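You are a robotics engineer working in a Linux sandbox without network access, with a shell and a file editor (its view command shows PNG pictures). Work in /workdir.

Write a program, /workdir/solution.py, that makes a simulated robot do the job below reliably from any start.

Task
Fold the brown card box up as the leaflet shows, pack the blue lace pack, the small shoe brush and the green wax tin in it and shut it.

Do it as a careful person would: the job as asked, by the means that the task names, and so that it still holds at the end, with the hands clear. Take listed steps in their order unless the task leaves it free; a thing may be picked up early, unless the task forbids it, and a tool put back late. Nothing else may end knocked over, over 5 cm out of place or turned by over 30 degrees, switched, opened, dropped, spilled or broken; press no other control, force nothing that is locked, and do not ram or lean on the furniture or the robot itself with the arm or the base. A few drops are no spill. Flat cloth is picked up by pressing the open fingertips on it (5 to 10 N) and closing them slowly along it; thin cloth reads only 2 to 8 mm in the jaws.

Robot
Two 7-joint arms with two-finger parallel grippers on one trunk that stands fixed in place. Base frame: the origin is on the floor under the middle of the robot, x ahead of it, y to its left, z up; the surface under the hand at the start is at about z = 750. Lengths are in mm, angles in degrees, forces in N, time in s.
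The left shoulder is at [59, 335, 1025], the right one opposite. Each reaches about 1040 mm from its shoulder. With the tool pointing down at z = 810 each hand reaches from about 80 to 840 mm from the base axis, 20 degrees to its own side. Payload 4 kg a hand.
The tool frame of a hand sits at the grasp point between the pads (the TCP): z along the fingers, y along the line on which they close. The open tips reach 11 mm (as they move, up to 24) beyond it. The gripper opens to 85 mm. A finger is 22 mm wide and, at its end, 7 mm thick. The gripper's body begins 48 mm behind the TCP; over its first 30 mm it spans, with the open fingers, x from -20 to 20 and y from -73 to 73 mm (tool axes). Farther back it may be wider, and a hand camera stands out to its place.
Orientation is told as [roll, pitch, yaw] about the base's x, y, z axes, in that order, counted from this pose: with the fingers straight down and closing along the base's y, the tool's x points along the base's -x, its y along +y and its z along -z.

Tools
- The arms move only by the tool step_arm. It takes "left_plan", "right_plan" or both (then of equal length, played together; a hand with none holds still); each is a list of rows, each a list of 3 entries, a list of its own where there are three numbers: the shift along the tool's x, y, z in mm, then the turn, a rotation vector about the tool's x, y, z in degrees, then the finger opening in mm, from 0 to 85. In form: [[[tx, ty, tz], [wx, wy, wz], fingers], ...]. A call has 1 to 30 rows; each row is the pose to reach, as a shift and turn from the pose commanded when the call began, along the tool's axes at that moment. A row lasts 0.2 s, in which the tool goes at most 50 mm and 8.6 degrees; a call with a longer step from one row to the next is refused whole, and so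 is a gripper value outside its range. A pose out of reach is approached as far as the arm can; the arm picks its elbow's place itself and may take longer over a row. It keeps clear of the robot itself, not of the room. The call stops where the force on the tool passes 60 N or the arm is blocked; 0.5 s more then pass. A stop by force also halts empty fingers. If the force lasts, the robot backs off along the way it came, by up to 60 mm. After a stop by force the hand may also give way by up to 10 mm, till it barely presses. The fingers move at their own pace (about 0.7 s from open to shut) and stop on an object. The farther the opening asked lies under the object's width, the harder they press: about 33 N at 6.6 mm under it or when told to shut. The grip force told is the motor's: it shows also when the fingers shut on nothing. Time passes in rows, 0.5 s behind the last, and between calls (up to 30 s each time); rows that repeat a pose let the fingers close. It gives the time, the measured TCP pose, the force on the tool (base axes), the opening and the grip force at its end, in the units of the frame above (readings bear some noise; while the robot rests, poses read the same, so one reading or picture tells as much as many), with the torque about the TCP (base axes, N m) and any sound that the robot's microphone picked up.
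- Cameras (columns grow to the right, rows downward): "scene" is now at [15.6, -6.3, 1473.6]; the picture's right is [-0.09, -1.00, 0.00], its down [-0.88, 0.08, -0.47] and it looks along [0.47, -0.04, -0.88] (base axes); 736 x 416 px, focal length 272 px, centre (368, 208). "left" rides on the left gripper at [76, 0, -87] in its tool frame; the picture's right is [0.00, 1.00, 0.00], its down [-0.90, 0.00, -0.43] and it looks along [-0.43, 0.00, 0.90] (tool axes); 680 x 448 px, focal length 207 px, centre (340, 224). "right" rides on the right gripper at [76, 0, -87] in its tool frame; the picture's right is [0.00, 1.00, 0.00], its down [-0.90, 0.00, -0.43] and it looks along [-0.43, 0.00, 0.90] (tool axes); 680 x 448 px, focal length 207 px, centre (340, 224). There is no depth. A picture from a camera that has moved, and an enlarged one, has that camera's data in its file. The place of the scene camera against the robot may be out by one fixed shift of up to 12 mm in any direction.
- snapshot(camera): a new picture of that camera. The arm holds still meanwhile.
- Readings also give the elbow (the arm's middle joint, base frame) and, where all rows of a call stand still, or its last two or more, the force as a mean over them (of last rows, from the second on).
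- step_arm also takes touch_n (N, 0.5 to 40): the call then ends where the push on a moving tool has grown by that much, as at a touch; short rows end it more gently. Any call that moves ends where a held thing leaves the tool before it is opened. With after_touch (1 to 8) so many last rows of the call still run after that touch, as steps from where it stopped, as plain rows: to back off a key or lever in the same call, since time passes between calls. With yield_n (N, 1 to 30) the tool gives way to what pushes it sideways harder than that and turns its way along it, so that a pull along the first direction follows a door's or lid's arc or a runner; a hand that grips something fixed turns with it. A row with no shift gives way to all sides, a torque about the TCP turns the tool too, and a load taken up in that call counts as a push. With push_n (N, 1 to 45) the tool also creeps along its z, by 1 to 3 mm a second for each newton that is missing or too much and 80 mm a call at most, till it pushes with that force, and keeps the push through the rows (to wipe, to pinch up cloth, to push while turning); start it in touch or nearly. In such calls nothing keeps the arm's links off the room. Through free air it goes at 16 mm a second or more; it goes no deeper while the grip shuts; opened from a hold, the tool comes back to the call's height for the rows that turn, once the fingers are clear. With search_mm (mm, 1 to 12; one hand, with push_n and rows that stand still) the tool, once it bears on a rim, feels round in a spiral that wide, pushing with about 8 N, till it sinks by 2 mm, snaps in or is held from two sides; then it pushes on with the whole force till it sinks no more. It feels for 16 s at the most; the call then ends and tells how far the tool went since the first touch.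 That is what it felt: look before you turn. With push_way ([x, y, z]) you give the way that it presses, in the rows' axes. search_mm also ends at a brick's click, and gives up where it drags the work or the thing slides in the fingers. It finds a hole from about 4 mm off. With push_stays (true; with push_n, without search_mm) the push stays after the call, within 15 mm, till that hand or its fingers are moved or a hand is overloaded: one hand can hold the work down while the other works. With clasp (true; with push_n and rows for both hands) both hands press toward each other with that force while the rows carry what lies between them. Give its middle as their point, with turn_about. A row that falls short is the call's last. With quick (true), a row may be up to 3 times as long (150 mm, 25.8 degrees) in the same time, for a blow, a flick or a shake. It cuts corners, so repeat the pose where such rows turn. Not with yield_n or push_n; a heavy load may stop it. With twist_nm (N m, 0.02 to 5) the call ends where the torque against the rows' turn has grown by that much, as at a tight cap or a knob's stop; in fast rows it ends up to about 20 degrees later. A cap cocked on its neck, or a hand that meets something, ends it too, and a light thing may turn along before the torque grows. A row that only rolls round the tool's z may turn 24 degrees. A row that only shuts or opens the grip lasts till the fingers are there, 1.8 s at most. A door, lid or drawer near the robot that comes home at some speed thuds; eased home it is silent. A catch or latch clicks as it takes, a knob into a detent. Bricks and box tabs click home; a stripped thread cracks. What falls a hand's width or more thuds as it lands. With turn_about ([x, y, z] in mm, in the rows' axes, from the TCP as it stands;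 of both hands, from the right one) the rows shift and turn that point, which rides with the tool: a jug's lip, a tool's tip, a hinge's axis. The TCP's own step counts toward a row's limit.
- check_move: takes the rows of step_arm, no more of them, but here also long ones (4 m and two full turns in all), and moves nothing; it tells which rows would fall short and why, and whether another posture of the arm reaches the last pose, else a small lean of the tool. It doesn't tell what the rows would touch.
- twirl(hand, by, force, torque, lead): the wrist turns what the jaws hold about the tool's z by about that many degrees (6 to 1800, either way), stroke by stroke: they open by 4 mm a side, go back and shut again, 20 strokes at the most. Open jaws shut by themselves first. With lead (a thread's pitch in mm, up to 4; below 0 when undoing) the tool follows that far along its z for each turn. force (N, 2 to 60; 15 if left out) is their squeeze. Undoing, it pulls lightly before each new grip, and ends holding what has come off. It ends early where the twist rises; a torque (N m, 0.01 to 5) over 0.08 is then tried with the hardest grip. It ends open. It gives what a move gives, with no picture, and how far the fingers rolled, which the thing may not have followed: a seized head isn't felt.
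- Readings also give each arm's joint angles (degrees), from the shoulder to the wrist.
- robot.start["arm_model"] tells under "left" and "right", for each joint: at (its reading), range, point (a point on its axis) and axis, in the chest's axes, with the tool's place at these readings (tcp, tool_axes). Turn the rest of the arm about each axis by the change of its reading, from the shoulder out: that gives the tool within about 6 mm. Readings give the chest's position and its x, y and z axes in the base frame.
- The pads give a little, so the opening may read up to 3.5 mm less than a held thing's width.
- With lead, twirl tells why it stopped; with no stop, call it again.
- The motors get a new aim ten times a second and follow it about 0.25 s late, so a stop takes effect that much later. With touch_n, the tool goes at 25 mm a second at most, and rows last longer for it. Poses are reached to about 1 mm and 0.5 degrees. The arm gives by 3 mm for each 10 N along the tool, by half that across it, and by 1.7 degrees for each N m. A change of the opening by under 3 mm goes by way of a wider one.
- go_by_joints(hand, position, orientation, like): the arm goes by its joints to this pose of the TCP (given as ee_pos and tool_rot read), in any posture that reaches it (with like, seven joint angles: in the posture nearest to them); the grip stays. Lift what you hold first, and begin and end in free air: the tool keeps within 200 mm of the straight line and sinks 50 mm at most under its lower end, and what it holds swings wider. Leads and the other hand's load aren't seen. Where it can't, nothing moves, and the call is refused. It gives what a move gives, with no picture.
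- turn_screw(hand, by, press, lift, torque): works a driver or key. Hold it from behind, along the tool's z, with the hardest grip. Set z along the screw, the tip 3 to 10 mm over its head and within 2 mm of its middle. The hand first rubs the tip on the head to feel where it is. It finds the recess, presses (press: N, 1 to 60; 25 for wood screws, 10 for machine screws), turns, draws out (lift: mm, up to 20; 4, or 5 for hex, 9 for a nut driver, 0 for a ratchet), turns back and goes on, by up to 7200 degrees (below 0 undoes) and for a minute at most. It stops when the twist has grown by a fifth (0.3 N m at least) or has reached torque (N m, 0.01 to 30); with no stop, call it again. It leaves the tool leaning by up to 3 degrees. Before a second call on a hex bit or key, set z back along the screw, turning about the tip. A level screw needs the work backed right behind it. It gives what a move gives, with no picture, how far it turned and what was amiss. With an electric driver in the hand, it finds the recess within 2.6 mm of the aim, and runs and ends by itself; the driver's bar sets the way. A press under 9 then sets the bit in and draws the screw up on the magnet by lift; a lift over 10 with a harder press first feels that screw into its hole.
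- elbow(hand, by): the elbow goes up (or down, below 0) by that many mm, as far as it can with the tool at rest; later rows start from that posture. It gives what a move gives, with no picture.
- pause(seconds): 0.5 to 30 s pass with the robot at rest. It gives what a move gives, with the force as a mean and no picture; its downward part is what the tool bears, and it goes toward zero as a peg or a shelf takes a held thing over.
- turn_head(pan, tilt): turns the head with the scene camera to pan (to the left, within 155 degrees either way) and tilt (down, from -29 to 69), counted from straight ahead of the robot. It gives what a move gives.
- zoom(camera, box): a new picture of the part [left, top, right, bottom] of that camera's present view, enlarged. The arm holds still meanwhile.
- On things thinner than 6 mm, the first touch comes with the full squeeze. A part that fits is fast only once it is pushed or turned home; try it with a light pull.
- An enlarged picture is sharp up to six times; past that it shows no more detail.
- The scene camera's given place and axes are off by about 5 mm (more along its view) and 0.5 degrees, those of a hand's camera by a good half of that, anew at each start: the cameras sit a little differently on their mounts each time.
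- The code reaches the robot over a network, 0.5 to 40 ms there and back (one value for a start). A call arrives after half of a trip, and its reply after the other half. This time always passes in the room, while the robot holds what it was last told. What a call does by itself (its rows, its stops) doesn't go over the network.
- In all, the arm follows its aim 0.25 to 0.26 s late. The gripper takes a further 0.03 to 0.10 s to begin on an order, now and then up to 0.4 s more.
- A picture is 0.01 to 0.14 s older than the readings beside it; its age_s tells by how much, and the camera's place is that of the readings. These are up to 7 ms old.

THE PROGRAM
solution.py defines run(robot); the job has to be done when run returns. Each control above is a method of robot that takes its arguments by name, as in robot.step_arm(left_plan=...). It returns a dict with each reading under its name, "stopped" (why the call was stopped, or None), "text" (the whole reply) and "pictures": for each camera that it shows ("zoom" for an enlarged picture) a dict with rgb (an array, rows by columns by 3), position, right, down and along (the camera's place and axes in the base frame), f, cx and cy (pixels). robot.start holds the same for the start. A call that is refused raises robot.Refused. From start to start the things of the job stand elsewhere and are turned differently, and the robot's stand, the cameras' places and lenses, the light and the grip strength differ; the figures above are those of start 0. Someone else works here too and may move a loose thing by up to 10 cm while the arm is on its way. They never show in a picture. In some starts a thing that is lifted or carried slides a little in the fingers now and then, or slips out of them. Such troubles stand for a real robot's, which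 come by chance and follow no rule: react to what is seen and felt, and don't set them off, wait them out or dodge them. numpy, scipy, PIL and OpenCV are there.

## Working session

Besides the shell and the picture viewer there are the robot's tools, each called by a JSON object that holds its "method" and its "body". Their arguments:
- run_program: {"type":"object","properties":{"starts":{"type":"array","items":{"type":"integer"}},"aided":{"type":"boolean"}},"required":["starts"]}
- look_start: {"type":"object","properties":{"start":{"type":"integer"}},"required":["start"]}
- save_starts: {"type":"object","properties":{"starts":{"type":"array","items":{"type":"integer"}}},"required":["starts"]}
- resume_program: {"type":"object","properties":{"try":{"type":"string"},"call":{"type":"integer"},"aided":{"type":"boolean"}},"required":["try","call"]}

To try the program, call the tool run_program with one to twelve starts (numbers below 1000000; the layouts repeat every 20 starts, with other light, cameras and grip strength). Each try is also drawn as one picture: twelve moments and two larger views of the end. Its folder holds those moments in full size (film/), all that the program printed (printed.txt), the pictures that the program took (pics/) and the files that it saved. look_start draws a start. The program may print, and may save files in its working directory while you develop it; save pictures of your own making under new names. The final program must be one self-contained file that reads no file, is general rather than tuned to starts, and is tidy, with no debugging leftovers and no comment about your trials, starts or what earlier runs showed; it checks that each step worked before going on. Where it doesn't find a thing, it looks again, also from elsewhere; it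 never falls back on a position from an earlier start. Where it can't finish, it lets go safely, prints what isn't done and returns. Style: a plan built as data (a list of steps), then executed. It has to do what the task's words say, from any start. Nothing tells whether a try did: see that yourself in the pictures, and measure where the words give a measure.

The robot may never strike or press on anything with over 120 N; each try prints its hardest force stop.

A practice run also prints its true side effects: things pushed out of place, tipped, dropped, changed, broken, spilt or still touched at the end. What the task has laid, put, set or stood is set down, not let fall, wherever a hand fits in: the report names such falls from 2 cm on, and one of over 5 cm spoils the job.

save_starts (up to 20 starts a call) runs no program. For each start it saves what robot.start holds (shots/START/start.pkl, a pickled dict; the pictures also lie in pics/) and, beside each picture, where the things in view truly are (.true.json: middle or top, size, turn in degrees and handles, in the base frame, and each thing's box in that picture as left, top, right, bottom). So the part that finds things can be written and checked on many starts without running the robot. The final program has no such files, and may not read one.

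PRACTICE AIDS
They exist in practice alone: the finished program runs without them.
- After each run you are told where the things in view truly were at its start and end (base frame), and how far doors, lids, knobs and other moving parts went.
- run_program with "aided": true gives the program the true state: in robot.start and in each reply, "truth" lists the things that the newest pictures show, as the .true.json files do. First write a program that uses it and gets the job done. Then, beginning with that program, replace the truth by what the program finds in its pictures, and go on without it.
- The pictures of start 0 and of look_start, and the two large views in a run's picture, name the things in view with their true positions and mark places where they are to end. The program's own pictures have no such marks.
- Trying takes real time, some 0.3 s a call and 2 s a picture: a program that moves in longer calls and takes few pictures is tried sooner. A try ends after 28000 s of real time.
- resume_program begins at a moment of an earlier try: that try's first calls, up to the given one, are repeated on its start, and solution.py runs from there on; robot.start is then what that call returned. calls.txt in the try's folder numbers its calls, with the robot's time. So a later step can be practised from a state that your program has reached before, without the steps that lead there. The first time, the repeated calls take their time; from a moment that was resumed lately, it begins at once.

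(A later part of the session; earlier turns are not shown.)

```bash
cd /workdir/dev; cat lib.py; cat st.py
```

```text
import numpy as np, json, pickle, math
from scipy.spatial.transform import Rotation as Rot
R0=np.diag([-1.,1.,-1.])
_log=open('log.txt','w')
def log(*a):
    print(*a,file=_log,flush=True)
def V(*a): return np.array(a,float)
def unit(v): v=np.asarray(v,float); return v/np.linalg.norm(v)
def rot(axis,deg): return Rot.from_rotvec(unit(axis)*math.radians(deg)).as_matrix()
def rpy2R(rpy): return Rot.from_euler('xyz',rpy,degrees=True).as_matrix()@R0
def R2rpy(R): return Rot.from_matrix(R@R0.T).as_euler('xyz',degrees=True)
def ori(yaw=0,lean=0,toward=0):
    "hand turned by yaw, its body leaning by lean toward the bearing toward"
    t=math.radians(toward)
    return rot((-math.sin(t),math.cos(t),0),lean)@rot((0,0,1),yaw)@R0
def reach(w): return 11+math.sqrt(57.5**2-(37-(85-w)/2)**2)-44
def f1(v): return '['+' '.join('%.1f'%x for x in v)+']'
def f0(v): return '['+' '.join('%.0f'%x for x in v)+']'
SHORT={'back wall':'BW','left side':'SF','right side':'SN','left back ear':'EbF','right back ear':'EbN','left front ear':'EfF','right front ear':'EfN','front wall':'FW','wall top':'WT','inner wall':'IW','lid':'LID','lid flap':'FL','left lid wing':'WF','right lid wing':'WN'}
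class Rig:
    def __init__(s,robot):
        s.robot=robot; s.r=robot.start; s.cmd={}; s.w={}; s.T={}; s.n=0
        for h in ('left','right'):
            s.sync(h); s.w[h]=min(85,s.r[h+'_width'])
        s.take(s.r)
        s.O=V(0,0,0); s.Q=np.eye(3)
    def take(s,r):
        s.r=r
        s.fresh={t['name']:t for t in r.get('truth',[])}
        s.T.update(s.fresh)
        if r.get('stopped'): log('   stopped:',r['stopped'][:200])
        for l in r['text'].split('\n'):
            if 'sound' in l or 'heard' in l: log('   ',l)
        return r
    def call(s,name,**k):
        s.n+=1
        r=getattr(s.robot,name)(**k)
        if 'left_ee_pos' in r: s.take(r)
        elif 'truth' in r:
            s.fresh={t['name']:t for t in r['truth']}; s.T.update(s.fresh)
        return r
    def meas(s,h): return V(*s.r[h+'_ee_pos']),rpy2R(s.r[h+'_tool_rot'])
    def sync(s,h): s.cmd[h]=s.meas(h)
    def frame_truth(s):
        t=s.T['brown card box']; s.O=V(t['centre'][0],t['centre'][1],750)
        P=[(s.T['brown card box '+n]['pivot'],s.T['brown card box '+n]['axis']) for n in ('front wall','back wall') if 'brown card box '+n in s.fresh]
        s.yaw=(t['yaw']-180+180)%360-180; s.Q=rot((0,0,1),s.yaw)
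    def tip(s,h,measured=True):
        p,R=s.meas(h) if measured else s.cmd[h]
        return s.Q.T@(p+R[:,2]*24.2-s.O)
    def force(s,h): return s.Q.T@V(*s.r[h+'_wrist_force'])
    def state(s,tag=''):
        if type(s.robot).__name__=='Mock': return s.robot.flush(tag)
        a=' '.join('%s=%.0f'%(v,s.fresh['brown card box '+k]['now']) for k,v in SHORT.items() if 'brown card box '+k in s.fresh and abs(s.fresh['brown card box '+k]['now'])>0.6)
        b=s.fresh.get('brown card box')
        bs='' if not b else 'box%s y%.0f t%.0f'%(f1(s.Q.T@(V(*b['centre'])-s.O)),(b['yaw']-180-s.yaw+180)%360-180,b['tilt'])
        log('#%d %s t=%.1f L%s F%s w%.0f R%s F%s w%.1f/%.0f | %s | %s'%(s.n,tag,s.r['time'],f1(s.tip('left')),f0(s.force('left')),s.r['left_width'],f1(s.tip('right')),f1(s.force('right')),s.r['right_width'],s.r['right_grasp_force'],a,bs))
    def pose(s,tip,R,w=None,at=(0,0,24.2)):
        "box-frame place of the tool point at -> base pose"
        Rb=s.Q@R
        return (s.O+s.Q@V(*tip)-Rb@V(*at),Rb,w)
    def dense(s,h,way,step,turn):
        p,R=s.cmd[h]; w=s.w[h]; out=[]
        for (p1,R1,w1) in way:
            w1=w if w1 is None else w1
            rv=Rot.from_matrix(R.T@R1).as_rotvec()
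            a,b=p+R[:,2]*24.2,p1+R1[:,2]*24.2
            n=max(1,math.ceil(np.linalg.norm(p1-p)/step-1e-6),math.ceil(np.degrees(np.linalg.norm(rv))/turn-1e-6))
            for i in range(1,n+1):
                Ri=R@Rot.from_rotvec(rv*i/n).as_matrix()
                out.append((a+(b-a)*i/n-Ri[:,2]*24.2,Ri,w1))
            p,R,w=p1,R1,w1
        return out
    def go(s,left=None,right=None,step=35,turn=8,hold=0,free=False,**kw):
        P={h:s.dense(h,way if isinstance(way,list) else [way],step,turn) for h,way in (('left',left),('right',right)) if way is not None}
        n=max(len(v) for v in P.values())+hold
        for v in P.values(): v+= [v[-1]]*(n-len(v))
        k=0
        while k<n:
            a={}
            for h,v in P.items():
                p0,Rc=s.cmd[h]
                a[h+'_plan']=[[(Rc.T@(p-p0)).tolist(),np.degrees(Rot.from_matrix(Rc.T@R).as_rotvec()).tolist(),float(w)] for p,R,w in v[k:k+30]]
            r=s.call('step_arm',**a,**kw)
            if 'left the tool' in (r.get('stopped') or ''):
                import re
                k+=max(1,int(re.search(r'row (\d+)',r['stopped']).group(1))-1); k=min(k,n-1)
                for h in ('left','right'):
                    if h not in P: P[h]=[(*s.cmd[h],s.w[h])]*n
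                    s.sync(h)
                continue
            for h,v in P.items():
                seg=v[k:k+30]; p,R,w=seg[-1]; m=s.meas(h)[0]; Rc=s.cmd[h][1]
                if r.get('stopped'):
                    pts=[s.cmd[h]]+[q[:2] for q in seg]; best=None
                    for (a0,Ra),(a1,Rb) in zip(pts,pts[1:]):
                        d=a1-a0; t=np.clip((m-a0)@d/max(d@d,1e-9),0,1); e=np.linalg.norm(a0+t*d-m)
                        if best is None or e<best[0]: best=(e,a0+t*d,Ra@Rot.from_rotvec(t*Rot.from_matrix(Ra.T@Rb).as_rotvec()).as_matrix())
                    p,R=best[1:] if best[0]<3 else s.meas(h)
                if 'push_n' in kw:
                    u=Rc@V(*kw.get('push_way',(0,0,1))); p=p+u*((m-p)@u+kw['push_n']*(0.15+0.15*(u@Rc[:,2])**2))
                s.cmd[h]=(p,R); s.w[h]=w
                if 'yield_n' in kw: s.sync(h)
                e=m-s.cmd[h][0]
                if np.linalg.norm(e)>14 and np.linalg.norm(s.r[h+'_wrist_force'])<10:
                    log('   !! short',h,f1(e),s.r[h+'_joint angles'],[l for l in r['text'].split('\n') if not l.startswith(('left_','right_','chest','head','time'))]); raise RuntimeError('short')
                elif np.linalg.norm(e)>1.5 and np.linalg.norm(s.r[h+'_wrist_force'])<1.8 and not r.get('stopped') and free:
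                    log('   resync',h,f1(e)); s.cmd[h]=(m,R)
            if r.get('stopped') and 'touch_n' not in kw: raise RuntimeError('stopped')
            if r.get('stopped'): break
            k+=30
        return r
    def home(s,h,pose,like):
        s.call('go_by_joints',hand=h,position=pose[0].tolist(),orientation=R2rpy(pose[1]).tolist(),like=list(like)); s.cmd[h]=pose[:2]
    def way(s,h,d): return (s.cmd[h][1].T@s.Q@unit(d)).tolist()
    def boxnow(s):
        return s.Q.T@(V(*s.T['brown card box']['centre'])-s.O)
    def shot(s,cam='scene'):
        return s.call('snapshot',camera=cam)['pictures'][cam]
    def view(s,at=(0,0,20),size=200,cam='scene'):
        "zoom on a box-frame point"
        c=s.cams[cam] if cam=='scene' and hasattr(s,'cams') else s.shot(cam)
        if cam=='scene': s.cams={'scene':c}
        d=s.O+s.Q@V(*at)-c['position']; z=d@c['along']
        u,v=c['cx']+c['f']*(d@c['right'])/z,c['cy']+c['f']*(d@c['down'])/z
        H,W=c['rgb'].shape[:2]; hh=c['f']*size/z/2; hw=hh*W/H
        box=[int(max(0,u-hw)),int(max(0,v-hh)),int(min(W,u+hw)),int(min(H,v+hh))]
        return s.call('zoom',camera=cam,box=box)['pictures']['zoom']
def e2(deg): return V(math.cos(math.radians(deg)),math.sin(math.radians(deg)))
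PINCH_R=ori(-90,35,270); PINCH_AT=V(0,70.6,0.8)
def J(g,tag=''): log('   J',tag,f0(g.r['left_joint angles']),f0(g.r['right_joint angles']))
def see(g,tag): g.shot('scene'); g.state(tag)
def setframe(g,x,y,yaw): g.O=V(x,y,750); g.yaw=yaw; g.Q=rot((0,0,1),yaw)
def pinch_pose(g,lift=0,M=np.eye(3),pivot=(0,0,0),w=50):
    p=V(*pivot)+M@(PINCH_AT-V(*pivot))+V(0,0,lift)
    return g.pose(p,M@PINCH_R,w,(-11,0,reach(58)))
def pinch(g):
    R=PINCH_R; at=lambda w:(-11,0,reach(w))
    g.go(right=g.pose((0,70.6,60),R,72,at(72)),free=True)
    g.go(right=g.pose((0,70.6,8),R,72,at(72)),free=True,hold=1)
    g.go(right=g.pose((0,70.6,-4),R,72,at(72)),step=2,touch_n=3)
    g.go(right=[g.pose((0,70.6,0),R,w,at(max(w,58))) for w in (68,63,58,50)],hold=3); g.state('pinched')
def carry(g,x,y,yaw):
    a=pinch_pose(g,6); setframe(g,x,y,yaw)
    g.go(right=[a,pinch_pose(g,6),pinch_pose(g,0)],step=20,turn=4); see(g,'carried')
def frame(z,x):
    z=unit(z); x=unit(V(*x)-z*(V(*x)@z)); return np.column_stack([x,np.cross(z,x),z])
def ramp(s,lean,skew,cam=(-1,0,0)):
    "finger whose narrow face is a ramp leaning out by lean; body skewed toward +b"
    e=e2(lean); k=e2(skew); u=V(s*e[1]*k[0],k[1],e[0]*k[0]); n=V(-s*e[0],0,e[1])
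    sg=np.sign(n@V(*cam)); return frame(-u,n*sg),(11*sg,0,24.2)
def side_tip(s,phi,b,lean,m=18,pre=0):
    e=e2(phi); P=V(86.5,1.5)+1.5*V(e[1],-e[0])+48*e-m*e2(max(phi,90-lean))
    return V(s*(P[0]-pre),b,P[1])
def park(g,h):
    return g.pose((0,240,170),ori(0,15,90),0) if h=='left' else g.pose((0,-220,260),ori(-90,15,270),0)
def raise_side(g,s,pivot_a):
    lean=27; R,at=ramp(s,lean,32 if s>0 else 8); piv=V(-s*pivot_a,0,0); b=52
    t0=math.degrees(math.asin(33/(145+pivot_a)))
    def both(phi,t,out=0,pre=0,up=0,lift=0,side=0):
        M=rot((0,1,0),-s*t)
        p=piv+M@(side_tip(s,phi,b,lean,pre=pre)+V(s*out,side,0)-piv)+V(0,0,up)
        return g.pose(p,R,0,at),pinch_pose(g,lift,M,piv)
    l,r=both(0,t0,out=20,up=90,side=60); g.go(left=l,right=r,free=True)
    g.go(left=[both(0,t0,out=16,up=30)[0],both(0,t0,out=14)[0],both(0,t0,out=2)[0]],step=20,hold=1); see(g,'under')
    for chunk in ((4,8,12,16,20),(25,30,35,40,45),(52,60,68,76,84,92,100)):
        P=[both(phi,t0*max(0,1-phi/38),pre=3,lift=-6*min(1,phi/45)) for phi in chunk]
        g.go(left=[p[0] for p in P],right=[p[1] for p in P]); see(g,'phi%d'%chunk[-1])
    J(g); g.view((0,0,20),350)
    g.go(left=[both(phi,0)[0] for phi in (80,60,45)]+[both(45,0,out=18)[0],both(45,0,out=28,up=90,side=40)[0],park(g,'left')],step=25)
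    g.go(right=pinch_pose(g,0)); see(g,'rest')
TIP=V(0,0,24.2)
CORN=np.array([(x,y,0) for x in (-11,11) for y in (-6.5,6.5)]+[(x,y,-8) for x in (-7,7) for y in (-13,13)],float)
def bear(g,P,n,R,gap=0):
    "pose of the shut finger that bears on the plane through P with outward normal n"
    n=unit(n); return g.pose(V(*P)+n*(gap+(-(CORN@R.T)@n).max()),R,0)
def unpinch(g):
    at=lambda w:(-11,0,reach(w))
    g.go(right=[g.pose((0,70.6,0.8),PINCH_R,66,at(60)),g.pose((0,70.6,1.5),PINCH_R,66,at(66)),g.pose((0,70.6,1.5),PINCH_R,66,at(66)),g.pose((0,68,12),PINCH_R,66,at(66))],step=4)
def press(g,h,at,R,depth=8):
    up=V(0,0,1); P=V(at[0],at[1],3)
    g.go(**{h:[bear(g,P,up,R,14),bear(g,P,up,R,4)]},hold=2,free=True)
    g.go(**{h:bear(g,P,up,R,-depth)},step=4); g.holder=bear(g,P,up,R,2)
def overfold(g,s,hold,top=162):
    R,at=ramp(s,20 if s>0 else 18,30 if s>0 else 12); b=38 if s>0 else 30
    def on(phi,gap=0,up=0,side=0):
        e=e2(phi); n=V(s*e[1],0,-e[0]); r=np.interp(phi,[90,135],[22,34])
        return bear(g,V(s*(86.5+r*e[0]),b+side,1.5+r*e[1]+up)+1.5*n,n,R,gap)
    g.go(left=[on(90,44,90,40),on(90,40,25),on(90,38)],free=True)
    g.go(left=[on(90)]+[on(p) for p in np.linspace(100,top,9)],step=12); see(g,'over')
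    g.call('pause',seconds=hold); see(g,'held')
    g.go(left=[on(p) for p in (140,120,105,90)]+[on(90,14),on(90,20,80)],step=20); see(g,'rest')
def ear(g,h,s,t,phi,top,hold,yaw,first=-30):
    e=e2(phi); er=V(s*e[0],0,e[1]); ni=V(-s*e[1],0,e[0]); B=V(0,t,0); rho=43 if t>0 else 38
    R=ori(yaw,8,40*t)
    def on(eps,gap=0,up=0):
        c=e2(eps); o=B*c[1]-ni*c[0]
        return bear(g,V(s*86.5,74*t,1.5)+(21+up)*er+rho*(B*c[0]+ni*c[1])+1.5*o,o,R,gap)
    g.go(**{h:[on(first,14,70),on(first,12)]},free=True)
    g.go(**{h:[on(x) for x in np.linspace(first,top,15)]}); see(g,'ear')
    if hold: g.call('pause',seconds=hold)
    g.go(**{h:[on(x) for x in np.linspace(top,62,6)[1:]]+[on(62,4,75)]}); see(g,'rest')
def side_grip(g,s,phi,w,up=0,lift=0,pitch=0,b=-35,r=15):
    e=e2(phi); er=V(s*e[0],0,e[1]); k=e2(25); u=er*k[0]+V(0,-k[1],0)
    R=frame(-u,(0,1,0)); M=rot((1,0,0),pitch); piv=V(0,-306,0)
    return g.pose(piv+M@(V(s*86.5,b,1.5)+r*er+up*u-piv)+V(0,0,lift),M@R,w)
def front_tip(g,phi,a,lean=40,m=16,out=0,up=0,lift=0):
    e=e2(phi); P=V(76.5,1.5)+1.5*V(e[1],-e[0])+105*e-m*e2(max(phi,90-lean))
    return g.pose((a,P[0]+out,P[1]+up+lift),ori(180,lean,90),0,(0,6.5,24.2))
def roll_pose(g,sig,a=-8,w=None,extra=2,dz=0):
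    lean=np.interp(sig,[0,60,110,150],[35,27,20,0]); r=np.interp(sig,[60,120],[33,42])
    d=lambda x:V(-e2(x)[1],e2(x)[0])
    P=V(76.5,49.3)+7*d(min(97,sig*0.85))+r*d(sig)+1.5*e2(sig)
    R=ori(180,lean,90)
    back=6.5*np.clip((90+lean-sig-10)/20,0,1)
    if w is None: w=min(52,(78+extra-P[0])/e2(lean)[0]-back)
    return g.pose((a,P[0],P[1]+dz),R,w,(0,w/2+back,reach(w)))
def wall_pinch(g,w,cmd,z=8,lean=0,a=-8,b=78):
    return g.pose((a,b,z),ori(180,lean,90),cmd,(0,-w/2,reach(w)))
def reframe(g):
    if type(g.robot).__name__!='Mock': g.shot('scene'); g.frame_truth(); log('   frame',f1(g.O),g.yaw)
def nudge(g,s,top):
    R,at=ramp(s,18,12); b=20
    def on(phi,gap=0,up=0,side=0):
        e=e2(phi); n=V(s*e[1],0,-e[0]); r=30
        return bear(g,V(s*(86.5+r*e[0]),b+side,1.5+r*e[1]+up)+1.5*n,n,R,gap)
    g.go(left=[on(90,20,90,40),on(90,20,25),on(90,16)],free=True)
    g.go(left=[on(top)],step=6,hold=3); see(g,'nudge')
    g.go(left=[on(90,16),on(90,20,80)],step=20); see(g,'rest')
def front(g):
    s=1; 
    g.go(right=side_grip(g,s,82,34,up=90))
    g.go(right=[side_grip(g,s,82,34,up=70),side_grip(g,s,82,34)],left=front_tip(g,0,50,out=40,up=110),free=True,hold=1)
    g.go(right=[side_grip(g,s,82,w) for w in (24,14,0)],hold=2); see(g,'grip')
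    g.go(right=side_grip(g,s,84,0,pitch=4.2,lift=2),left=[front_tip(g,0,50,out=25,up=60),front_tip(g,0,50,out=18,lift=23)],step=15); see(g,'lift')
    g.go(left=front_tip(g,0,50,lift=23)); see(g,'under')
    for chunk in ((4,8,12,16,20,25,30),(38,46,54,62,70,78)):
        f=lambda p:max(0,1-p/20)
        g.go(left=[front_tip(g,p,50,lift=23*f(p)) for p in chunk],right=[side_grip(g,s,89-5*f(p),0,pitch=4.2*f(p),lift=2*f(p)-4*(1-f(p))) for p in chunk]); see(g,'fw%d'%chunk[-1])
    g.view((0,60,20),350)
def roll(g):
    g.go(left=[roll_pose(g,0,30,w=20)]+[roll_pose(g,x,20) for x in (10,20,30)]); see(g,'r30')
    g.go(left=[roll_pose(g,x,10) for x in (40,50,60,70,80,90)]); see(g,'r90'); g.view((0,60,20),300)
    g.go(left=[roll_pose(g,x,0) for x in (100,110,120,135)]); see(g,'r135'); g.view((0,60,20),300)
    g.go(left=[roll_pose(g,x) for x in (145,155,165,175)]); see(g,'r175')
    g.go(left=[roll_pose(g,180,w=0)],hold=3); see(g,'pinch'); g.view((0,60,20),300)
def lid_frame(beta,lam):
    e=e2(beta); t=e2(beta+lam)
    return V(0,-76.5-47.7*e[0],1.5+47.7*e[1]),V(0,-t[0],t[1]),V(0,t[1],t[0])
def wall_grip(g,w,up=0,pitch=0,dz=0):
    R=ori(180); M=rot((1,0,0),-pitch); piv=V(0,78,0)
    return g.pose(piv+M@(V(-6,73.3,12)-up*R[:,2]-piv)+V(0,0,dz),M@R,w)
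def back_tip(g,phi,lean=40,m=16,out=0,up=0,lift=0):
    e=e2(phi); P=V(76.5,1.5)+1.5*V(e[1],-e[0])+229*e-m*e2(max(phi,90-lean))
    return g.pose((0,-P[0]-out,P[1]+up+lift),ori(180,lean,270),0,(0,-6.5,24.2))
def raise_back(g):
    g.go(left=wall_grip(g,0,pitch=5.5,dz=1),right=[back_tip(g,0,out=25,up=60),back_tip(g,0,out=20,lift=23)],step=20); see(g,'lift')
    g.go(right=back_tip(g,0,lift=23))
    f=lambda p:max(0,1-p/12); A=(3,6,9,12,16,22,30,40,50,60,70,80,88,96,104)
    g.go(right=[back_tip(g,p,lift=23*f(p)) for p in A],left=[wall_grip(g,0,pitch=5.5*f(p),dz=f(p)-4*(1-f(p))) for p in A],step=45); see(g,'back up')
    g.call('pause',seconds=2)
    g.go(right=[back_tip(g,p) for p in (90,75,60,48)]+[back_tip(g,48,out=25),back_tip(g,48,out=25,up=90)]); see(g,'rest')
def crease(s,beta,lam):
    "point on the crease, outward, forward, along"
    H,u,n=lid_frame(beta,lam)
    if s: return H+V(82.5*s,0,0)+103*u,V(s,0,0),n,u
    return H+143.1*u+V(30,0,0),u,n,V(1,0,0)
def fork(g,s,beta,lam,psi,w,up=0):
    C,A,n,ax=crease(s,beta,lam); c=e2(psi); e=A*c[0]+n*c[1]; t=e2(12 if s else 74)
    k=ax*t[0]+e*t[1]
    return g.pose(C+(23 if s else 16)*e+up*k,frame(-k,s*e if s else ax),w,(0,0,reach(w)))
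def vee(g,s,beta,lam,psi,up=0,back=0,w=None):
    C,A,n,ax=crease(s,beta,lam); c=e2(psi); r=28
    B=V(r*c[0]+1.5*c[1],r*c[1]-1.5*c[0]); F=V(min(-14,B[0]),-1.5); d=unit(B-F)
    if s: t=e2(18); k=ax*t[0]+A*t[1]
    else: k=A*d[1]-n*d[0]
    PB=C+A*B[0]+n*B[1]; PA=C+A*F[0]+n*F[1]
    if s: PA=PA+ax*((PB-PA)@k)/(ax@k)
    gap=np.linalg.norm(PB-PA); y=unit(PB-PA); x=np.cross(y,-k); inw=-A*d[1]+n*d[0]
    x=-s*x*np.sign(x@inw) if s else ax
    return g.pose((PA+PB)/2+up*k-back*n,frame(-k,x),gap if w is None else w,(-11*s,0,reach(gap)))
def tuck(g,s,rest,top=168):
    b0,l0=rest; work=(74,6) if s else (24,0)
    g.go(right=[fork(g,s,b0,l0,0,70,up=100 if s else 60)],free=True)
    g.go(right=fork(g,s,b0,l0,0,70),step=25); see(g,'fork in')
    g.go(right=[fork(g,s,b0,l0,0,w) for w in (50,30,15,0)],hold=1); see(g,'fork shut')
    mix=lambda t:(b0+(work[0]-b0)*t,l0+(work[1]-l0)*t)
    g.go(right=[fork(g,s,*mix(min(1,p/60)),p,0) for p in range(7,106,7)],hold=3); see(g,'forked'); g.view((0,-100,100),400)
    g.go(right=[fork(g,s,*mix((p-56)/49),p,0) for p in range(98,55,-7)]); 
    g.go(right=[fork(g,s,b0,l0,56,w) for w in (12,24)],hold=1)
    g.go(right=fork(g,s,b0,l0,56,24,up=95 if s else 50)); see(g,'fork out')
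    g.go(right=[vee(g,s,b0,l0,35,up=100 if s else 40,back=25),vee(g,s,b0,l0,35,back=25)],free=True); see(g,'vee in')
    mix=lambda t:(b0+(88-b0)*t,l0+(6-l0)*t)
    g.go(right=[vee(g,s,*mix(t),35) for t in np.linspace(0,1,6)],step=20); see(g,'vee up')
    g.go(right=[vee(g,s,88,6,p) for p in np.linspace(35,110,10)]); see(g,'vee 110')
    g.go(right=[vee(g,s,88,6,p) for p in (122,134,145,157,top)],hold=2); see(g,'vee flat'); g.view((0,-100,100),400)
    g.call('pause',seconds=2)
    g.go(right=[vee(g,s,88,6,p) for p in (150,135,120,105,90,80)]); see(g,'vee open')
    g.go(right=[vee(g,s,*mix(t),80) for t in (.75,.5,.25,0)]+[vee(g,s,b0,l0,80,back=12),vee(g,s,b0,l0,80,back=12,up=100 if s else 50)]); see(g,'rest')
def slide(g,x,y,yaw):
    setframe(g,x,y,yaw); g.go(left=wall_grip(g,0),step=15,turn=3); g.go(left=wall_grip(g,0,dz=-4))
def scoop(g,beta,lam,back=0,up=0,w=62):
    C,A,n,ax=crease(0,beta,lam); R=ori(180,60,270)
    return g.pose(C-14*A-(1.5+back)*n-up*R[:,2],R,w,(0,w/2,reach(w)))
def corner_grip(g,w,up=0,dz=0):
    R=ori(180,32,0)
    return g.pose(V(50,73.3,29+dz)-up*R[:,2],R,w)
def lid_tip(g,total,d=122,gap=0,up=0):
    beta=min(90,total-6); H,u,n=lid_frame(beta,total-beta); lean=np.interp(total,[60,90,165],[55,45,8])
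    return bear(g,H+d*u-1.5*n+V(0,0,up),-n,ori(180,lean,270),gap)
def lid_push(g,T,d,gap=0,w=54):
    beta=min(90,T-5); H,u,n=lid_frame(beta,T-beta); P=H+d*u-1.5*n
    run=P[1]+78; lean=55 if run<30 or d>46 else math.degrees(math.acos(min(1,run/w)))
    R=ori(180,lean,270); K=np.array([(0,0,0),(0,-6.5,0),(0,-13,-8)])@R.T
    return g.pose(P-n*(gap+(K@n).max()),R,w,(0,-w/2,reach(w)))
def wall_press(g,dz=0,out=0):
    R=ori(90,45,90); return g.pose(V(0,73.5,51+dz)-out*R[:,2],R,0,(-11,0,24.2))
def flap_push(g,T,psi,r=21,gap=0,up=0):
    C,A,n,ax=crease(0,90,T-90); c=e2(psi); e=A*c[0]+n*c[1]; o=A*c[1]-n*c[0]; C[0]=0
    return g.pose(C+r*e+(1.5+gap)*o+V(0,0,up),ori(90,18,90),0,(11,0,24.2))
def wall_hold(g,dz=0,out=0):
    R=ori(180,45,90); return g.pose(V(0,73.5,51+dz)-out*R[:,2],R,0,(0,-6.5,24.2))
def flap_vee(g,T,psi,r=20,gap=0,up=0,w=27):
    C,A,n,ax=crease(0,90,T-90); c=e2(psi); e=A*c[0]+n*c[1]; o=A*c[1]-n*c[0]; C[0]=0
    return g.pose(C+r*e+(1.5+gap)*o+V(0,0,up),ori(180,40,90),w,(0,-w/2,reach(w)))
def lid_top(g,T,lean,w,dz=0,d=126):
    H,u,n=lid_frame(90,T-90)
    return g.pose(H+d*u-1.5*n+V(0,0,dz),ori(180,lean,90),w,(0,w/2,reach(w)))
```

```bash
cd /workdir; cat dev/e2.py; echo -----; cat dev/e3.py; echo ----; cat dev/mock.py; echo ----; cat dev/dry.py dev/mk.sh dev/show.sh dev/vis.py; ls runs
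```

```text
def run(robot,x0=429.5,y0=-70):
    g=Rig(robot); g.shot('scene'); setframe(g,x0,y0,0); b0,l0=40,3; s=0
    if type(robot).__name__=='Mock':
        g.home('right',fork(g,0,b0,l0,56,24,up=50),[-45,40,-40,95,30,60,-20]); g.home('left',wall_grip(g,0),[20,30,0,100,0,45,-20]);  g.state('pre')
    g.w['right']=24; g.w['left']=0
    g.go(right=[scoop(g,b0,l0,back=10,up=70,w=54),lid_push(g,43,175,gap=12),lid_push(g,43,122,gap=12)],left=[wall_grip(g,20),wall_grip(g,30),wall_grip(g,30,up=70)],free=True)
    g.go(left=g.pose((0,110,170),ori(180,10,90),0)); g.home('left',wall_hold(g,90,20),[10,24,0,114,-60,48,30]); g.w['left']=0; J(g)
    g.go(left=[wall_hold(g,50),wall_hold(g,8)],free=True,hold=2); g.go(left=wall_hold(g,-8),step=4); see(g,'hold')
    g.go(right=[lid_push(g,t,122) for t in np.arange(48,121,6)]); see(g,'120')
    g.go(right=[lid_push(g,120,d) for d in (100,80,60,42)]+[lid_push(g,t,42) for t in (126,132,138,144)],step=20); see(g,'144'); g.view((0,0,100),350)
    g.go(left=[wall_hold(g,3),wall_hold(g,14,40),flap_vee(g,144,40,gap=30,r=60),flap_vee(g,144,48,gap=14)]); see(g,'over flap')
    A=list(zip(np.linspace(144,152,8),np.linspace(53,118,8)))
    g.go(left=[flap_vee(g,t,p) for t,p in A],right=[lid_push(g,t,42) for t,p in A]); see(g,'flap in'); g.view((0,0,70),300)
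    A=(156,160,163,166,169)
    g.go(left=[flap_vee(g,t,118) for t in A],right=[lid_push(g,t,42) for t in A]); see(g,'169'); g.view((0,0,70),300)
    g.go(left=[lid_top(g,169,l,w) for l,w in ((34,28),(26,32),(18,38),(12,44))]); see(g,'flap free')
    A=(172,175,178,180)
    g.go(left=[lid_top(g,t,12,44) for t in A],right=[lid_push(g,t-1,42) for t in A],step=15); g.go(left=lid_top(g,180,12,44,-5),step=3,hold=2); see(g,'home'); g.view((0,0,50),300)
    g.call('pause',seconds=4)
    p,R=g.cmd['right']; g.go(right=[(p-R[:,2]*d,R,54) for d in (5,12,90)],step=12); see(g,'right off')
    g.go(left=[lid_top(g,180,12,44,z) for z in (3,10,60)],step=8); see(g,'left off')
    g.go(left=g.pose((0,200,140),ori(180,10,90),0))
    for i in range(3): g.call('pause',seconds=8); see(g,'wait'); log([(k[15:],v['now']) for k,v in g.fresh.items() if 'now' in v and ('lid' in k or 'back wall' in k)])
    g.view((0,0,50),300)
-----
def run(robot,x0=0,y0=0):
    import time
    g=Rig(robot); mock=type(robot).__name__=='Mock'; log('real',time.time())
    if mock: setframe(g,x0,y0,0)
    else: g.frame_truth()
    g.call('turn_head',pan=0,tilt=62); g.state('head')
    g.home('left',(V(430,290,1000),ori(180)),[0,20,-10,95,0,65,-10]); J(g); g.state('left')
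    if not mock: g.frame_truth()
    g.view((0,-60,0),330); g.shot('right')
    g.home('right',(V(min(g.O[0],470),g.O[1]-90,950),ori(-180)),[0,30,-30,90,15,70,-30]); J(g); g.state('right')
    g.shot('right'); g.view((0,-60,0),330)
    at=lambda w:(-11,0,reach(w))
    g.go(right=g.pose((0,70.6,60),PINCH_R,72,at(72)),free=True,hold=1); g.shot('right'); g.view((0,0,0),150,'right'); J(g); see(g,'hover')
    g.go(right=(V(420,-380,950),ori(-90,10,270),0)); g.shot('scene'); g.view((0,-60,0),330); g.shot('left')
    O=g.O.copy(); setframe(g,0,0,0)
    if mock: return
    g.go(left=(V(400,380,1000),ori(180),85)); g.view((460,220,0),520); g.view((370,220,0),300); g.view((560,220,0),300)
    for k,(n,w) in enumerate((('blue lace pack',40),('small shoe brush',28),('green wax tin',52))):
        g.shot('scene'); t=g.T[n]; yaw=(t['yaw']-90)%180+90 if k<2 else 180; R=ori(yaw); c=V(*t['centre'][:2],0)
        P=lambda p,z,o,R=R,ww=w:g.pose(p+V(0,0,z),R,o,(0,0,reach(ww)))
        g.go(left=[P(c,110,w+26)],hold=1); g.shot('left'); log(n,t['centre'],g.T[n]['centre'],g.T[n]['yaw']); c=V(*g.T[n]['centre'][:2],0)
        g.go(left=[P(c,60,w+26),P(c,9,w+26)],step=25); g.go(left=[P(c,9,w+8),P(c,9,w-8)],hold=2); g.state('grip')
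        d=O+V(45*(k-1),(-20,35,-20)[k],0); d[2]=0
        try:
            g.go(left=[P(c,75,w-8)]); g.shot('left'); g.state('lift')
            g.go(left=[P(d,75,w-8,ori(180)),P(d,22,w-8,ori(180))]); g.shot('left'); g.state('over')
            g.go(left=[P(d,6,w-8,ori(180))],touch_n=2,step=3); g.state('down')
        except RuntimeError as e: log(e)
        p,Rr=g.cmd['left']; g.go(left=[(p,Rr,w+10)],hold=2); g.go(left=[(p+V(0,0,100),Rr,w+10)]); g.shot('left'); log(n,d,g.T[n]['centre'],g.T[n]['yaw'])
    g.go(left=(V(400,380,1000),ori(180),85)); g.view((O[0],O[1],0),250); log('real',time.time())
----
"kinematic dry run: reach, joint limits, hand-hand / arm / mast / table clearance"
import numpy as np, pickle, math, sys, copy
from scipy.spatial.transform import Rotation as Rot
from scipy.spatial import cKDTree
R0=np.diag([-1.,1.,-1.])
def rodr(k,t):
    K=np.array([[0,-k[2],k[1]],[k[2],0,-k[0]],[-k[1],k[0],0]]); return np.eye(3)+math.sin(t)*K+(1-math.cos(t))*K@K
class Arm:
    def __init__(s,m):
        s.at=np.radians(m['at']); s.ax=np.array(m['axis']); s.ax/=np.linalg.norm(s.ax,axis=1)[:,None]
        s.pt=np.array(m['point'])+[0,0,1024.8]; s.lim=np.radians(m['range'])
        s.p0=np.array(m['tcp'])+[0,0,1024.8]; s.R0=Rot.from_matrix(np.array(m['tool_axes']).T).as_matrix(); s.q=s.at.copy()
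    def fk(s,q):
        R=np.eye(3); t=np.zeros(3); A=[];P=[]
        for i in range(7):
            A.append(R@s.ax[i]); P.append(R@s.pt[i]+t)
            Ri=rodr(s.ax[i],q[i]-s.at[i]); t=t+R@(s.pt[i]-Ri@s.pt[i]); R=R@Ri
        return R@s.p0+t,R@s.R0,np.array(A),np.array(P)
    def ik(s,p,R,it=25):
        q=s.q.copy(); mid=s.lim.mean(1); half=(s.lim[:,1]-s.lim[:,0])/2
        for k in range(it):
            pp,RR,A,P=s.fk(q)
            e=np.r_[(p-pp)/300,Rot.from_matrix(R@RR.T).as_rotvec()]
            if np.abs(e).max()<3e-4 and k>1: break
            Jm=np.vstack([np.cross(A,pp-P).T/300,A.T])
            u=(q-mid)/half; W=np.ones(7)
            for rep in range(2):
                Jp=(W[:,None]*Jm.T)@np.linalg.inv((Jm*W)@Jm.T+1e-4*np.eye(6))
                dq=Jp@e
                if k<2: dq+=(np.eye(7)-Jp@Jm)@(W*(-0.03*u**7-0.004*(q-s.at)*[0,0,1,0,0,0,0]))
                W=np.where(((q+dq)<s.lim[:,0])|((q+dq)>s.lim[:,1]),0.,W)
            dq*=min(1,0.2/max(1e-9,np.abs(dq).max())); q=np.clip(q+dq,s.lim[:,0],s.lim[:,1])
        s.q=q; pp,RR,A,P=s.fk(q); s.P=P
        return pp,RR
def boxpts(lo,hi,d=9):
    g=[np.linspace(a,b,max(2,int(round((b-a)/d))+1)) for a,b in zip(lo,hi)]
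    P=np.stack(np.meshgrid(*g,indexing='ij'),-1).reshape(-1,3)
    return P[(np.isclose(P,lo)|np.isclose(P,hi)).any(1)]
def cyl(r,z0,z1,d=12):
    return np.array([(r*math.cos(t),r*math.sin(t),z) for z in np.arange(z0,z1+1,d) for t in np.linspace(0,6.283,20,endpoint=False)])
BODY=np.vstack([cyl(37.5,-150,-100),cyl(46,-310,-160),boxpts((-57,-16,-120),(-35,16,-82)),boxpts((62,-15,-118),(100,15,-84)),boxpts((38,-47,-185),(80,47,-140)),boxpts((-20,-20,-85),(20,20,-48)),boxpts((-14,-42,-100),(14,42,-75))])
def reach(w): return 11+math.sqrt(57.5**2-(37-(85-w)/2)**2)-44
_c={}
def hand(w):
    w=int(round(w))
    if w not in _c:
        z=reach(w); h=w/2; k=np.interp(w,[0,40,85],[61,65,73]); kz=np.interp(w,[0,40,85],[-62,-73,-90]); L=[BODY]
        for sg in (1,-1):
            P=[boxpts((-11,h,z-38),(11,h+6.5,z),6),boxpts((-7,h+6.5,z-38),(7,h+13,z-8),6),boxpts((-14,h,z-52),(14,h+28,z-42),8)]
            P+=[np.array([(x,(h+28)*(1-t)+k*t,(z-46)*(1-t)+kz*t) for t in np.linspace(0,1,6) for x in (-16,0,16)])]
            L+=[p*[1,sg,1] for p in P]
        _c[w]=np.vstack(L)
    return _c[w]
def segd(P,a,b):
    d=b-a; t=np.clip((P-a)@d/(d@d),0,1); return np.linalg.norm(P-a-t[:,None]*d,axis=1).min()
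class Refused(Exception): pass
class Mock:
    Refused=Refused
    def __init__(s,n=0,out=print):
        s.start=pickle.load(open('/workdir/shots/%d/start.pkl'%n,'rb')); s.arm={h:Arm(s.start['arm_model'][h]) for h in ('left','right')}
        s.cmd={h:s.arm[h].fk(s.arm[h].q)[:2] for h in s.arm}; s.pose=dict(s.cmd); s.w={h:85. for h in s.arm}; s.t=0; s.n=0; s.out=out; s.worst={}; s.tag=''; s.bad=0
        for h in s.arm: s.arm[h].ik(*s.cmd[h])
    def reply(s):
        r={'time':s.t,'stopped':None,'text':'','pictures':dict(s.start['pictures'],zoom=s.start['pictures']['scene'])}
        for h in s.arm:
            p,R=s.pose[h]; r.update({h+'_ee_pos':p.tolist(),h+'_tool_rot':Rot.from_matrix(R@R0.T).as_euler('xyz',degrees=True).tolist(),h+'_wrist_force':[0,0,0],h+'_moment':[0,0,0],h+'_width':s.w[h],h+'_grasp_force':0,h+'_joint angles':np.degrees(s.arm[h].q).tolist()})
        return r
    def note(s,k,v): s.worst[k]=min(s.worst.get(k,1e9),v)
    def flush(s,tag):
        W=s.worst; lim={'hh':12,'arm':25,'mast':20,'tab':4,'Lj':3,'Rj':3,'Lw':0,'Rw':0,'Lreach':-1,'Rreach':-1,'leaf':10,'wall':0}
        bad=[k for k in W if W[k]<lim[k]]; s.bad+=bool(bad)
        s.out('%-14s t=%3.0f %s %s'%(tag,s.t,' '.join('%s=%.0f'%kv for kv in W.items() if kv[1]<lim[kv[0]]+45 and not (kv[0].endswith('reach') and kv[1]>-1)),('BAD '+','.join(bad)+' L'+str(np.degrees(s.arm['left'].q).round().astype(int).tolist())+' R'+str(np.degrees(s.arm['right'].q).round().astype(int).tolist())) if bad else '')); s.worst={}
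    def check(s):
        C={}
        for h in s.arm:
            p,R=s.pose[h]; C[h]=p+hand(s.w[h])@R.T; A=s.arm[h]; H=h[0].upper()
            s.note(H+'j',np.degrees(np.minimum(A.q-A.lim[:,0],A.lim[:,1]-A.q).min()))
            s.note('tab',(p+BODY@R.T)[:,2].min()-750); s.note('tab',A.P[3:6,2].min()-750-90)
            s.note('mast',min(segd(np.vstack([C[h]]),np.array([0,0,700.]),np.array([0,0,1500.]))-35,segd(np.linspace(A.P[3],A.P[5],12),np.array([0,0,700.]),np.array([0,0,1500.]))-35-48))
            if hasattr(s,'foot'): Q=C[h][C[h][:,2]<1030]; s.note('leaf',((s.foot+0.73*(Q[:,2]-750)-Q[:,0])*0.81).min() if len(Q) else 999)
        s.note('wall',min(480-C['left'][:,1].max(),480-55-s.arm['left'].P[3:6,1].max()))
        s.note('hh',cKDTree(C['left']).query(C['right'][::2])[0].min()-3)
        L,Rr=s.arm['left'].P,s.arm['right'].P
        for P,Q,c in ((L,Rr,C['right']),(Rr,L,C['left'])):
            s.note('arm',min(segd(c,P[3],P[5])-50,segd(np.linspace(Q[3],Q[5],10),P[3],P[5])-100))
    def step_arm(s,left_plan=None,right_plan=None,**kw):
        plans={h:p for h,p in (('left',left_plan),('right',right_plan)) if p}; base=dict(s.cmd)
        for i in range(len(next(iter(plans.values())))):
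            for h,pl in plans.items():
                t,w,o=pl[i]; p0,Rb=base[h]; p=p0+Rb@np.array(t); R=Rb@Rot.from_rotvec(np.radians(w)).as_matrix()
                assert np.linalg.norm(p-s.cmd[h][0])<50.01 and np.degrees(Rot.from_matrix(R@s.cmd[h][1].T).magnitude())<(24.01 if np.linalg.norm(w[:2])<1e-6 else 8.61),(h,i)
                s.cmd[h]=(p,R); s.w[h]=o; pp,RR=s.arm[h].ik(p,R)
                s.note(h[0].upper()+'reach',-max(np.linalg.norm(pp-p),np.degrees(Rot.from_matrix(R@RR.T).magnitude())))
                s.pose[h]=(p,R)
            s.t+=.2; s.check()
        s.t+=.5; return s.reply()
    def go_by_joints(s,hand,position,orientation,like):
        A=s.arm[hand]; A.q=np.radians(like); p=np.array(position); R=Rot.from_euler('xyz',orientation,degrees=True).as_matrix()@R0
        A.ik(p,R,100); s.cmd[hand]=s.pose[hand]=(p,R); s.t+=3; s.check(); return s.reply()
    def pause(s,seconds): s.t+=seconds; return s.reply()
    def snapshot(s,camera): return s.reply()
    def zoom(s,**k): return s.reply()
    def turn_head(s,**k): return s.reply()
----
import sys,os; sys.path.insert(0,'/workdir/dev'); os.chdir('/tmp')
from mock import Mock
ns={}; exec(open('/workdir/solution.py').read(),ns)
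for a in sys.argv[1:]:
    x0,y0,foot=map(float,a.split(',')); print('==',a)
    m=Mock(0); m.foot=foot; ns['run'](m,x0,y0)
#!/bin/bash
cd /workdir/dev; cat lib.py "$@" > ../solution.py; python3 -m py_compile ../solution.py && echo ok
#!/bin/bash
rm -f /workdir/tmp/m1.png; cd /workdir/runs; d=$(ls -d * | tail -1); echo $d; cat $d/log.txt | sed 's/ EfF=9[01]//; s/ EfN=9[01]//; s/ FW=[89][09] WT=[78][0-9] IW=[0-9]*//; s/S[FN]=[89][09] //g'; tail -1 $d/calls.txt; cd ../dev; python3 -c "
from vis import *
fs=sorted(glob.glob('../runs/$d/pics/*zoom.png'))[-${1:-6}:]
if fs: montage(fs,'../tmp/m1.png',2 if len(fs)<5 else 3,(736,416) if len(fs)<5 else (552,312))"
import numpy as np, json, cv2, math, glob
from PIL import Image, ImageDraw
def load(f):
    c=json.load(open(f[:-4]+'.json')); c={k:(np.array(v) if isinstance(v,list) else v) for k,v in c.items()}
    c['rgb']=np.array(Image.open(f).convert('RGB')); return c
def proj(c,P):
    d=P-c['position']; z=d@c['along']
    return c['cx']+c['f']*(d@c['right'])/z,c['cy']+c['f']*(d@c['down'])/z
def rect(c,O,yaw,ar,br,s,z=753):
    "rows: a descending, cols: b descending"
    a=np.arange(ar[1],ar[0],-1/s); b=np.arange(br[1],br[0],-1/s)
    B,A=np.meshgrid(b,a); t=math.radians(yaw)
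    P=np.stack([O[0]+A*math.cos(t)-B*math.sin(t),O[1]+A*math.sin(t)+B*math.cos(t),np.full_like(A,z)],-1)
    u,v=proj(c,P)
    return cv2.remap(c['rgb'],(u-.5).astype('f4'),(v-.5).astype('f4'),cv2.INTER_LINEAR)
def montage(fs,out,cols=2,size=None):
    ims=[Image.open(f).convert('RGB') for f in fs]
    w,h=size or (max(i.size[0] for i in ims),max(i.size[1] for i in ims))
    W=Image.new('RGB',(w*cols,h*((len(ims)+cols-1)//cols)))
    for i,m in enumerate(ims):
        m.thumbnail((w,h),Image.LANCZOS); ImageDraw.Draw(m).text((3,3),fs[i].split('/')[-1],fill=(255,255,0)); W.paste(m,((i%cols)*w,(i//cols)*h))
    W.save(out)
002_start0
003_start0
004_start0
005_start0
006_start0
007_start0
008_start0
009_start0
010_start0
011_start0
012_start0
013_start0
014_start4
015_start0
016_start0
017_start0
018_start0
019_start0
020_start0
021_start0
022_start0
023_start0
024_start0
025_start0
026_start0
027_start0
028_start0
029_start0
030_start0
031_start0
032_start104
032_start108
032_start112
032_start113
032_start117
032_start119
```

```bash
cd /workdir/runs; for r in 019 024 025 027 028; do echo "=== $r"; d=$(ls -d ${r}_* | head -1); sed -n '/^def run/,$p' $d/solution.py; done
```

```text
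=== 019
def run(robot,x0=430,y0=-150):
    g=Rig(robot); g.shot('scene')
    if type(robot).__name__=='Mock': setframe(g,478,-141,-11)
    else: g.frame_truth()
    pinch(g); carry(g,x0,y0,0); g.go(left=park(g,'left'))
    raise_side(g,1,134.5)
    raise_side(g,-1,88)
=== 024
def run(robot,x0=430,y0=-150):
    g=Rig(robot); g.shot('scene'); setframe(g,x0,y0,0)
    if type(robot).__name__=='Mock':
        g.go(right=pinch_pose(g),left=park(g,'left')); g.state('pre')
    else: g.w['right']=50; g.w['left']=0
    unpinch(g); reframe(g)
    g.go(right=g.pose((0,10,30),PINCH_R,0)); press(g,'right',(0,-35),PINCH_R); see(g,'press')
    overfold(g,1,5); g.go(left=g.pose((0,130,110),ori(0),0)); overfold(g,-1,5); reframe(g); g.view((0,0,20),350)
    ear(g,'left',-1,1,88,160,1,0); g.go(left=g.pose((0,130,100),ori(0),0))
    ear(g,'left',1,1,88,160,1,0); g.view((0,0,20),350)
    g.go(left=park(g,'left'),right=[g.holder,g.pose((0,-60,100),PINCH_R,0),g.pose((0,-150,130),ori(-60),0)]); see(g,'swap'); reframe(g)
    H=ori(0,15,90); g.go(left=g.pose((0,50,100),H,0)); press(g,'left',(0,50),H,12); see(g,'press')
    ear(g,'right',-1,-1,88,160,2,-5); g.go(right=g.pose((0,-130,100),ori(-5),0))
    ear(g,'right',1,-1,88,160,2,-5); 
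    g.go(left=[g.holder,g.pose((0,50,100),H,0),park(g,'left')],right=park(g,'right')); see(g,'done'); g.view((0,0,20),350)
=== 025
def run(robot,x0=435,y0=-150):
    g=Rig(robot); g.shot('scene'); setframe(g,x0,y0,-2)
    if type(robot).__name__=='Mock':
        g.go(right=park(g,'right'),left=park(g,'left')); g.state('pre')
    else: g.w['right']=0; g.w['left']=0
    nudge(g,-1,98); g.go(left=park(g,'left')); reframe(g)
    g.home('left',g.pose((0,240,170),ori(180,15,90)),[20,30,0,100,0,45,-20]); J(g)
    front(g); roll(g)
    for k,v in g.fresh.items():
        if 'pivot' in v: log(k,f1(g.Q.T@(V(*v['pivot'])-g.O)))
    g.go(left=[roll_pose(g,180,w=30),roll_pose(g,180,w=30,dz=60)],step=20); see(g,'off'); g.view((0,60,20),300)
=== 027
def run(robot,x0=445,y0=-151):
    g=Rig(robot); g.shot('scene'); setframe(g,x0,y0,-4)
    g.w['right']=0; g.w['left']=42
    g.cmd['left']=g.pose((10,0,0),ori(0))[:2]; g.sync('left'); g.cmd['right']=side_grip(g,1,89,0,lift=-4)[:2]
    g.go(left=[roll_pose(g,x,0) for x in (100,110,120,130,140)]); see(g,'r140'); g.view((0,60,20),300)
    g.go(left=[roll_pose(g,x,0) for x in (146,152)]); see(g,'r152')
    for w in (26,22,18,14,10):
        g.go(left=wall_pinch(g,max(w,g.r['left_width']-5),w-5,a=0),hold=1); see(g,'w%d'%w)
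    if g.r['left_width']>13:
        for lean in (4,8,12,0):
            g.go(left=wall_pinch(g,g.r['left_width'],0,a=0,lean=lean),hold=1); see(g,'lean%d'%lean)
    g.view((0,60,20),300)
    for k,v in g.fresh.items():
        if 'pivot' in v and 'wall' in k: log(k,f1(g.Q.T@(V(*v['pivot'])-g.O)))
    g.go(left=[wall_pinch(g,10,26,a=0)],hold=2); see(g,'open')
    g.go(left=[wall_pinch(g,10,26,a=0,z=70)],step=20); see(g,'off'); g.view((0,60,20),300)
=== 028
def run(robot,x0=480,y0=-70):
    g=Rig(robot); g.shot('scene'); setframe(g,446,-150,-3.6)
    if type(robot).__name__=='Mock':
        g.go(right=side_grip(g,1,89,0)); g.home('left',g.pose((0,73,68),ori(180),26),[20,30,0,100,0,45,-20]);  g.state('pre')
    g.w['right']=0; g.w['left']=26
    g.go(left=[wall_grip(g,30,up=55),wall_grip(g,30),wall_grip(g,18),wall_grip(g,0)],hold=2); see(g,'wall')
    g.go(right=[side_grip(g,1,89,w) for w in (10,20)]+[side_grip(g,1,89,20,up=70),g.pose((0,-200,130),ori(-60,15,270),0)])
    slide(g,x0,y0,4)
    g.home('right',back_tip(g,0,out=25,up=90),[-45,40,-40,95,30,60,-20]); J(g)
    raise_back(g); g.view((0,-100,100),400)
    tuck(g,-1,lidnow(g))
    slide(g,x0-50,y0,0); tuck(g,1,lidnow(g))
    tuck(g,0,lidnow(g)); g.view((0,-100,100),400)
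```

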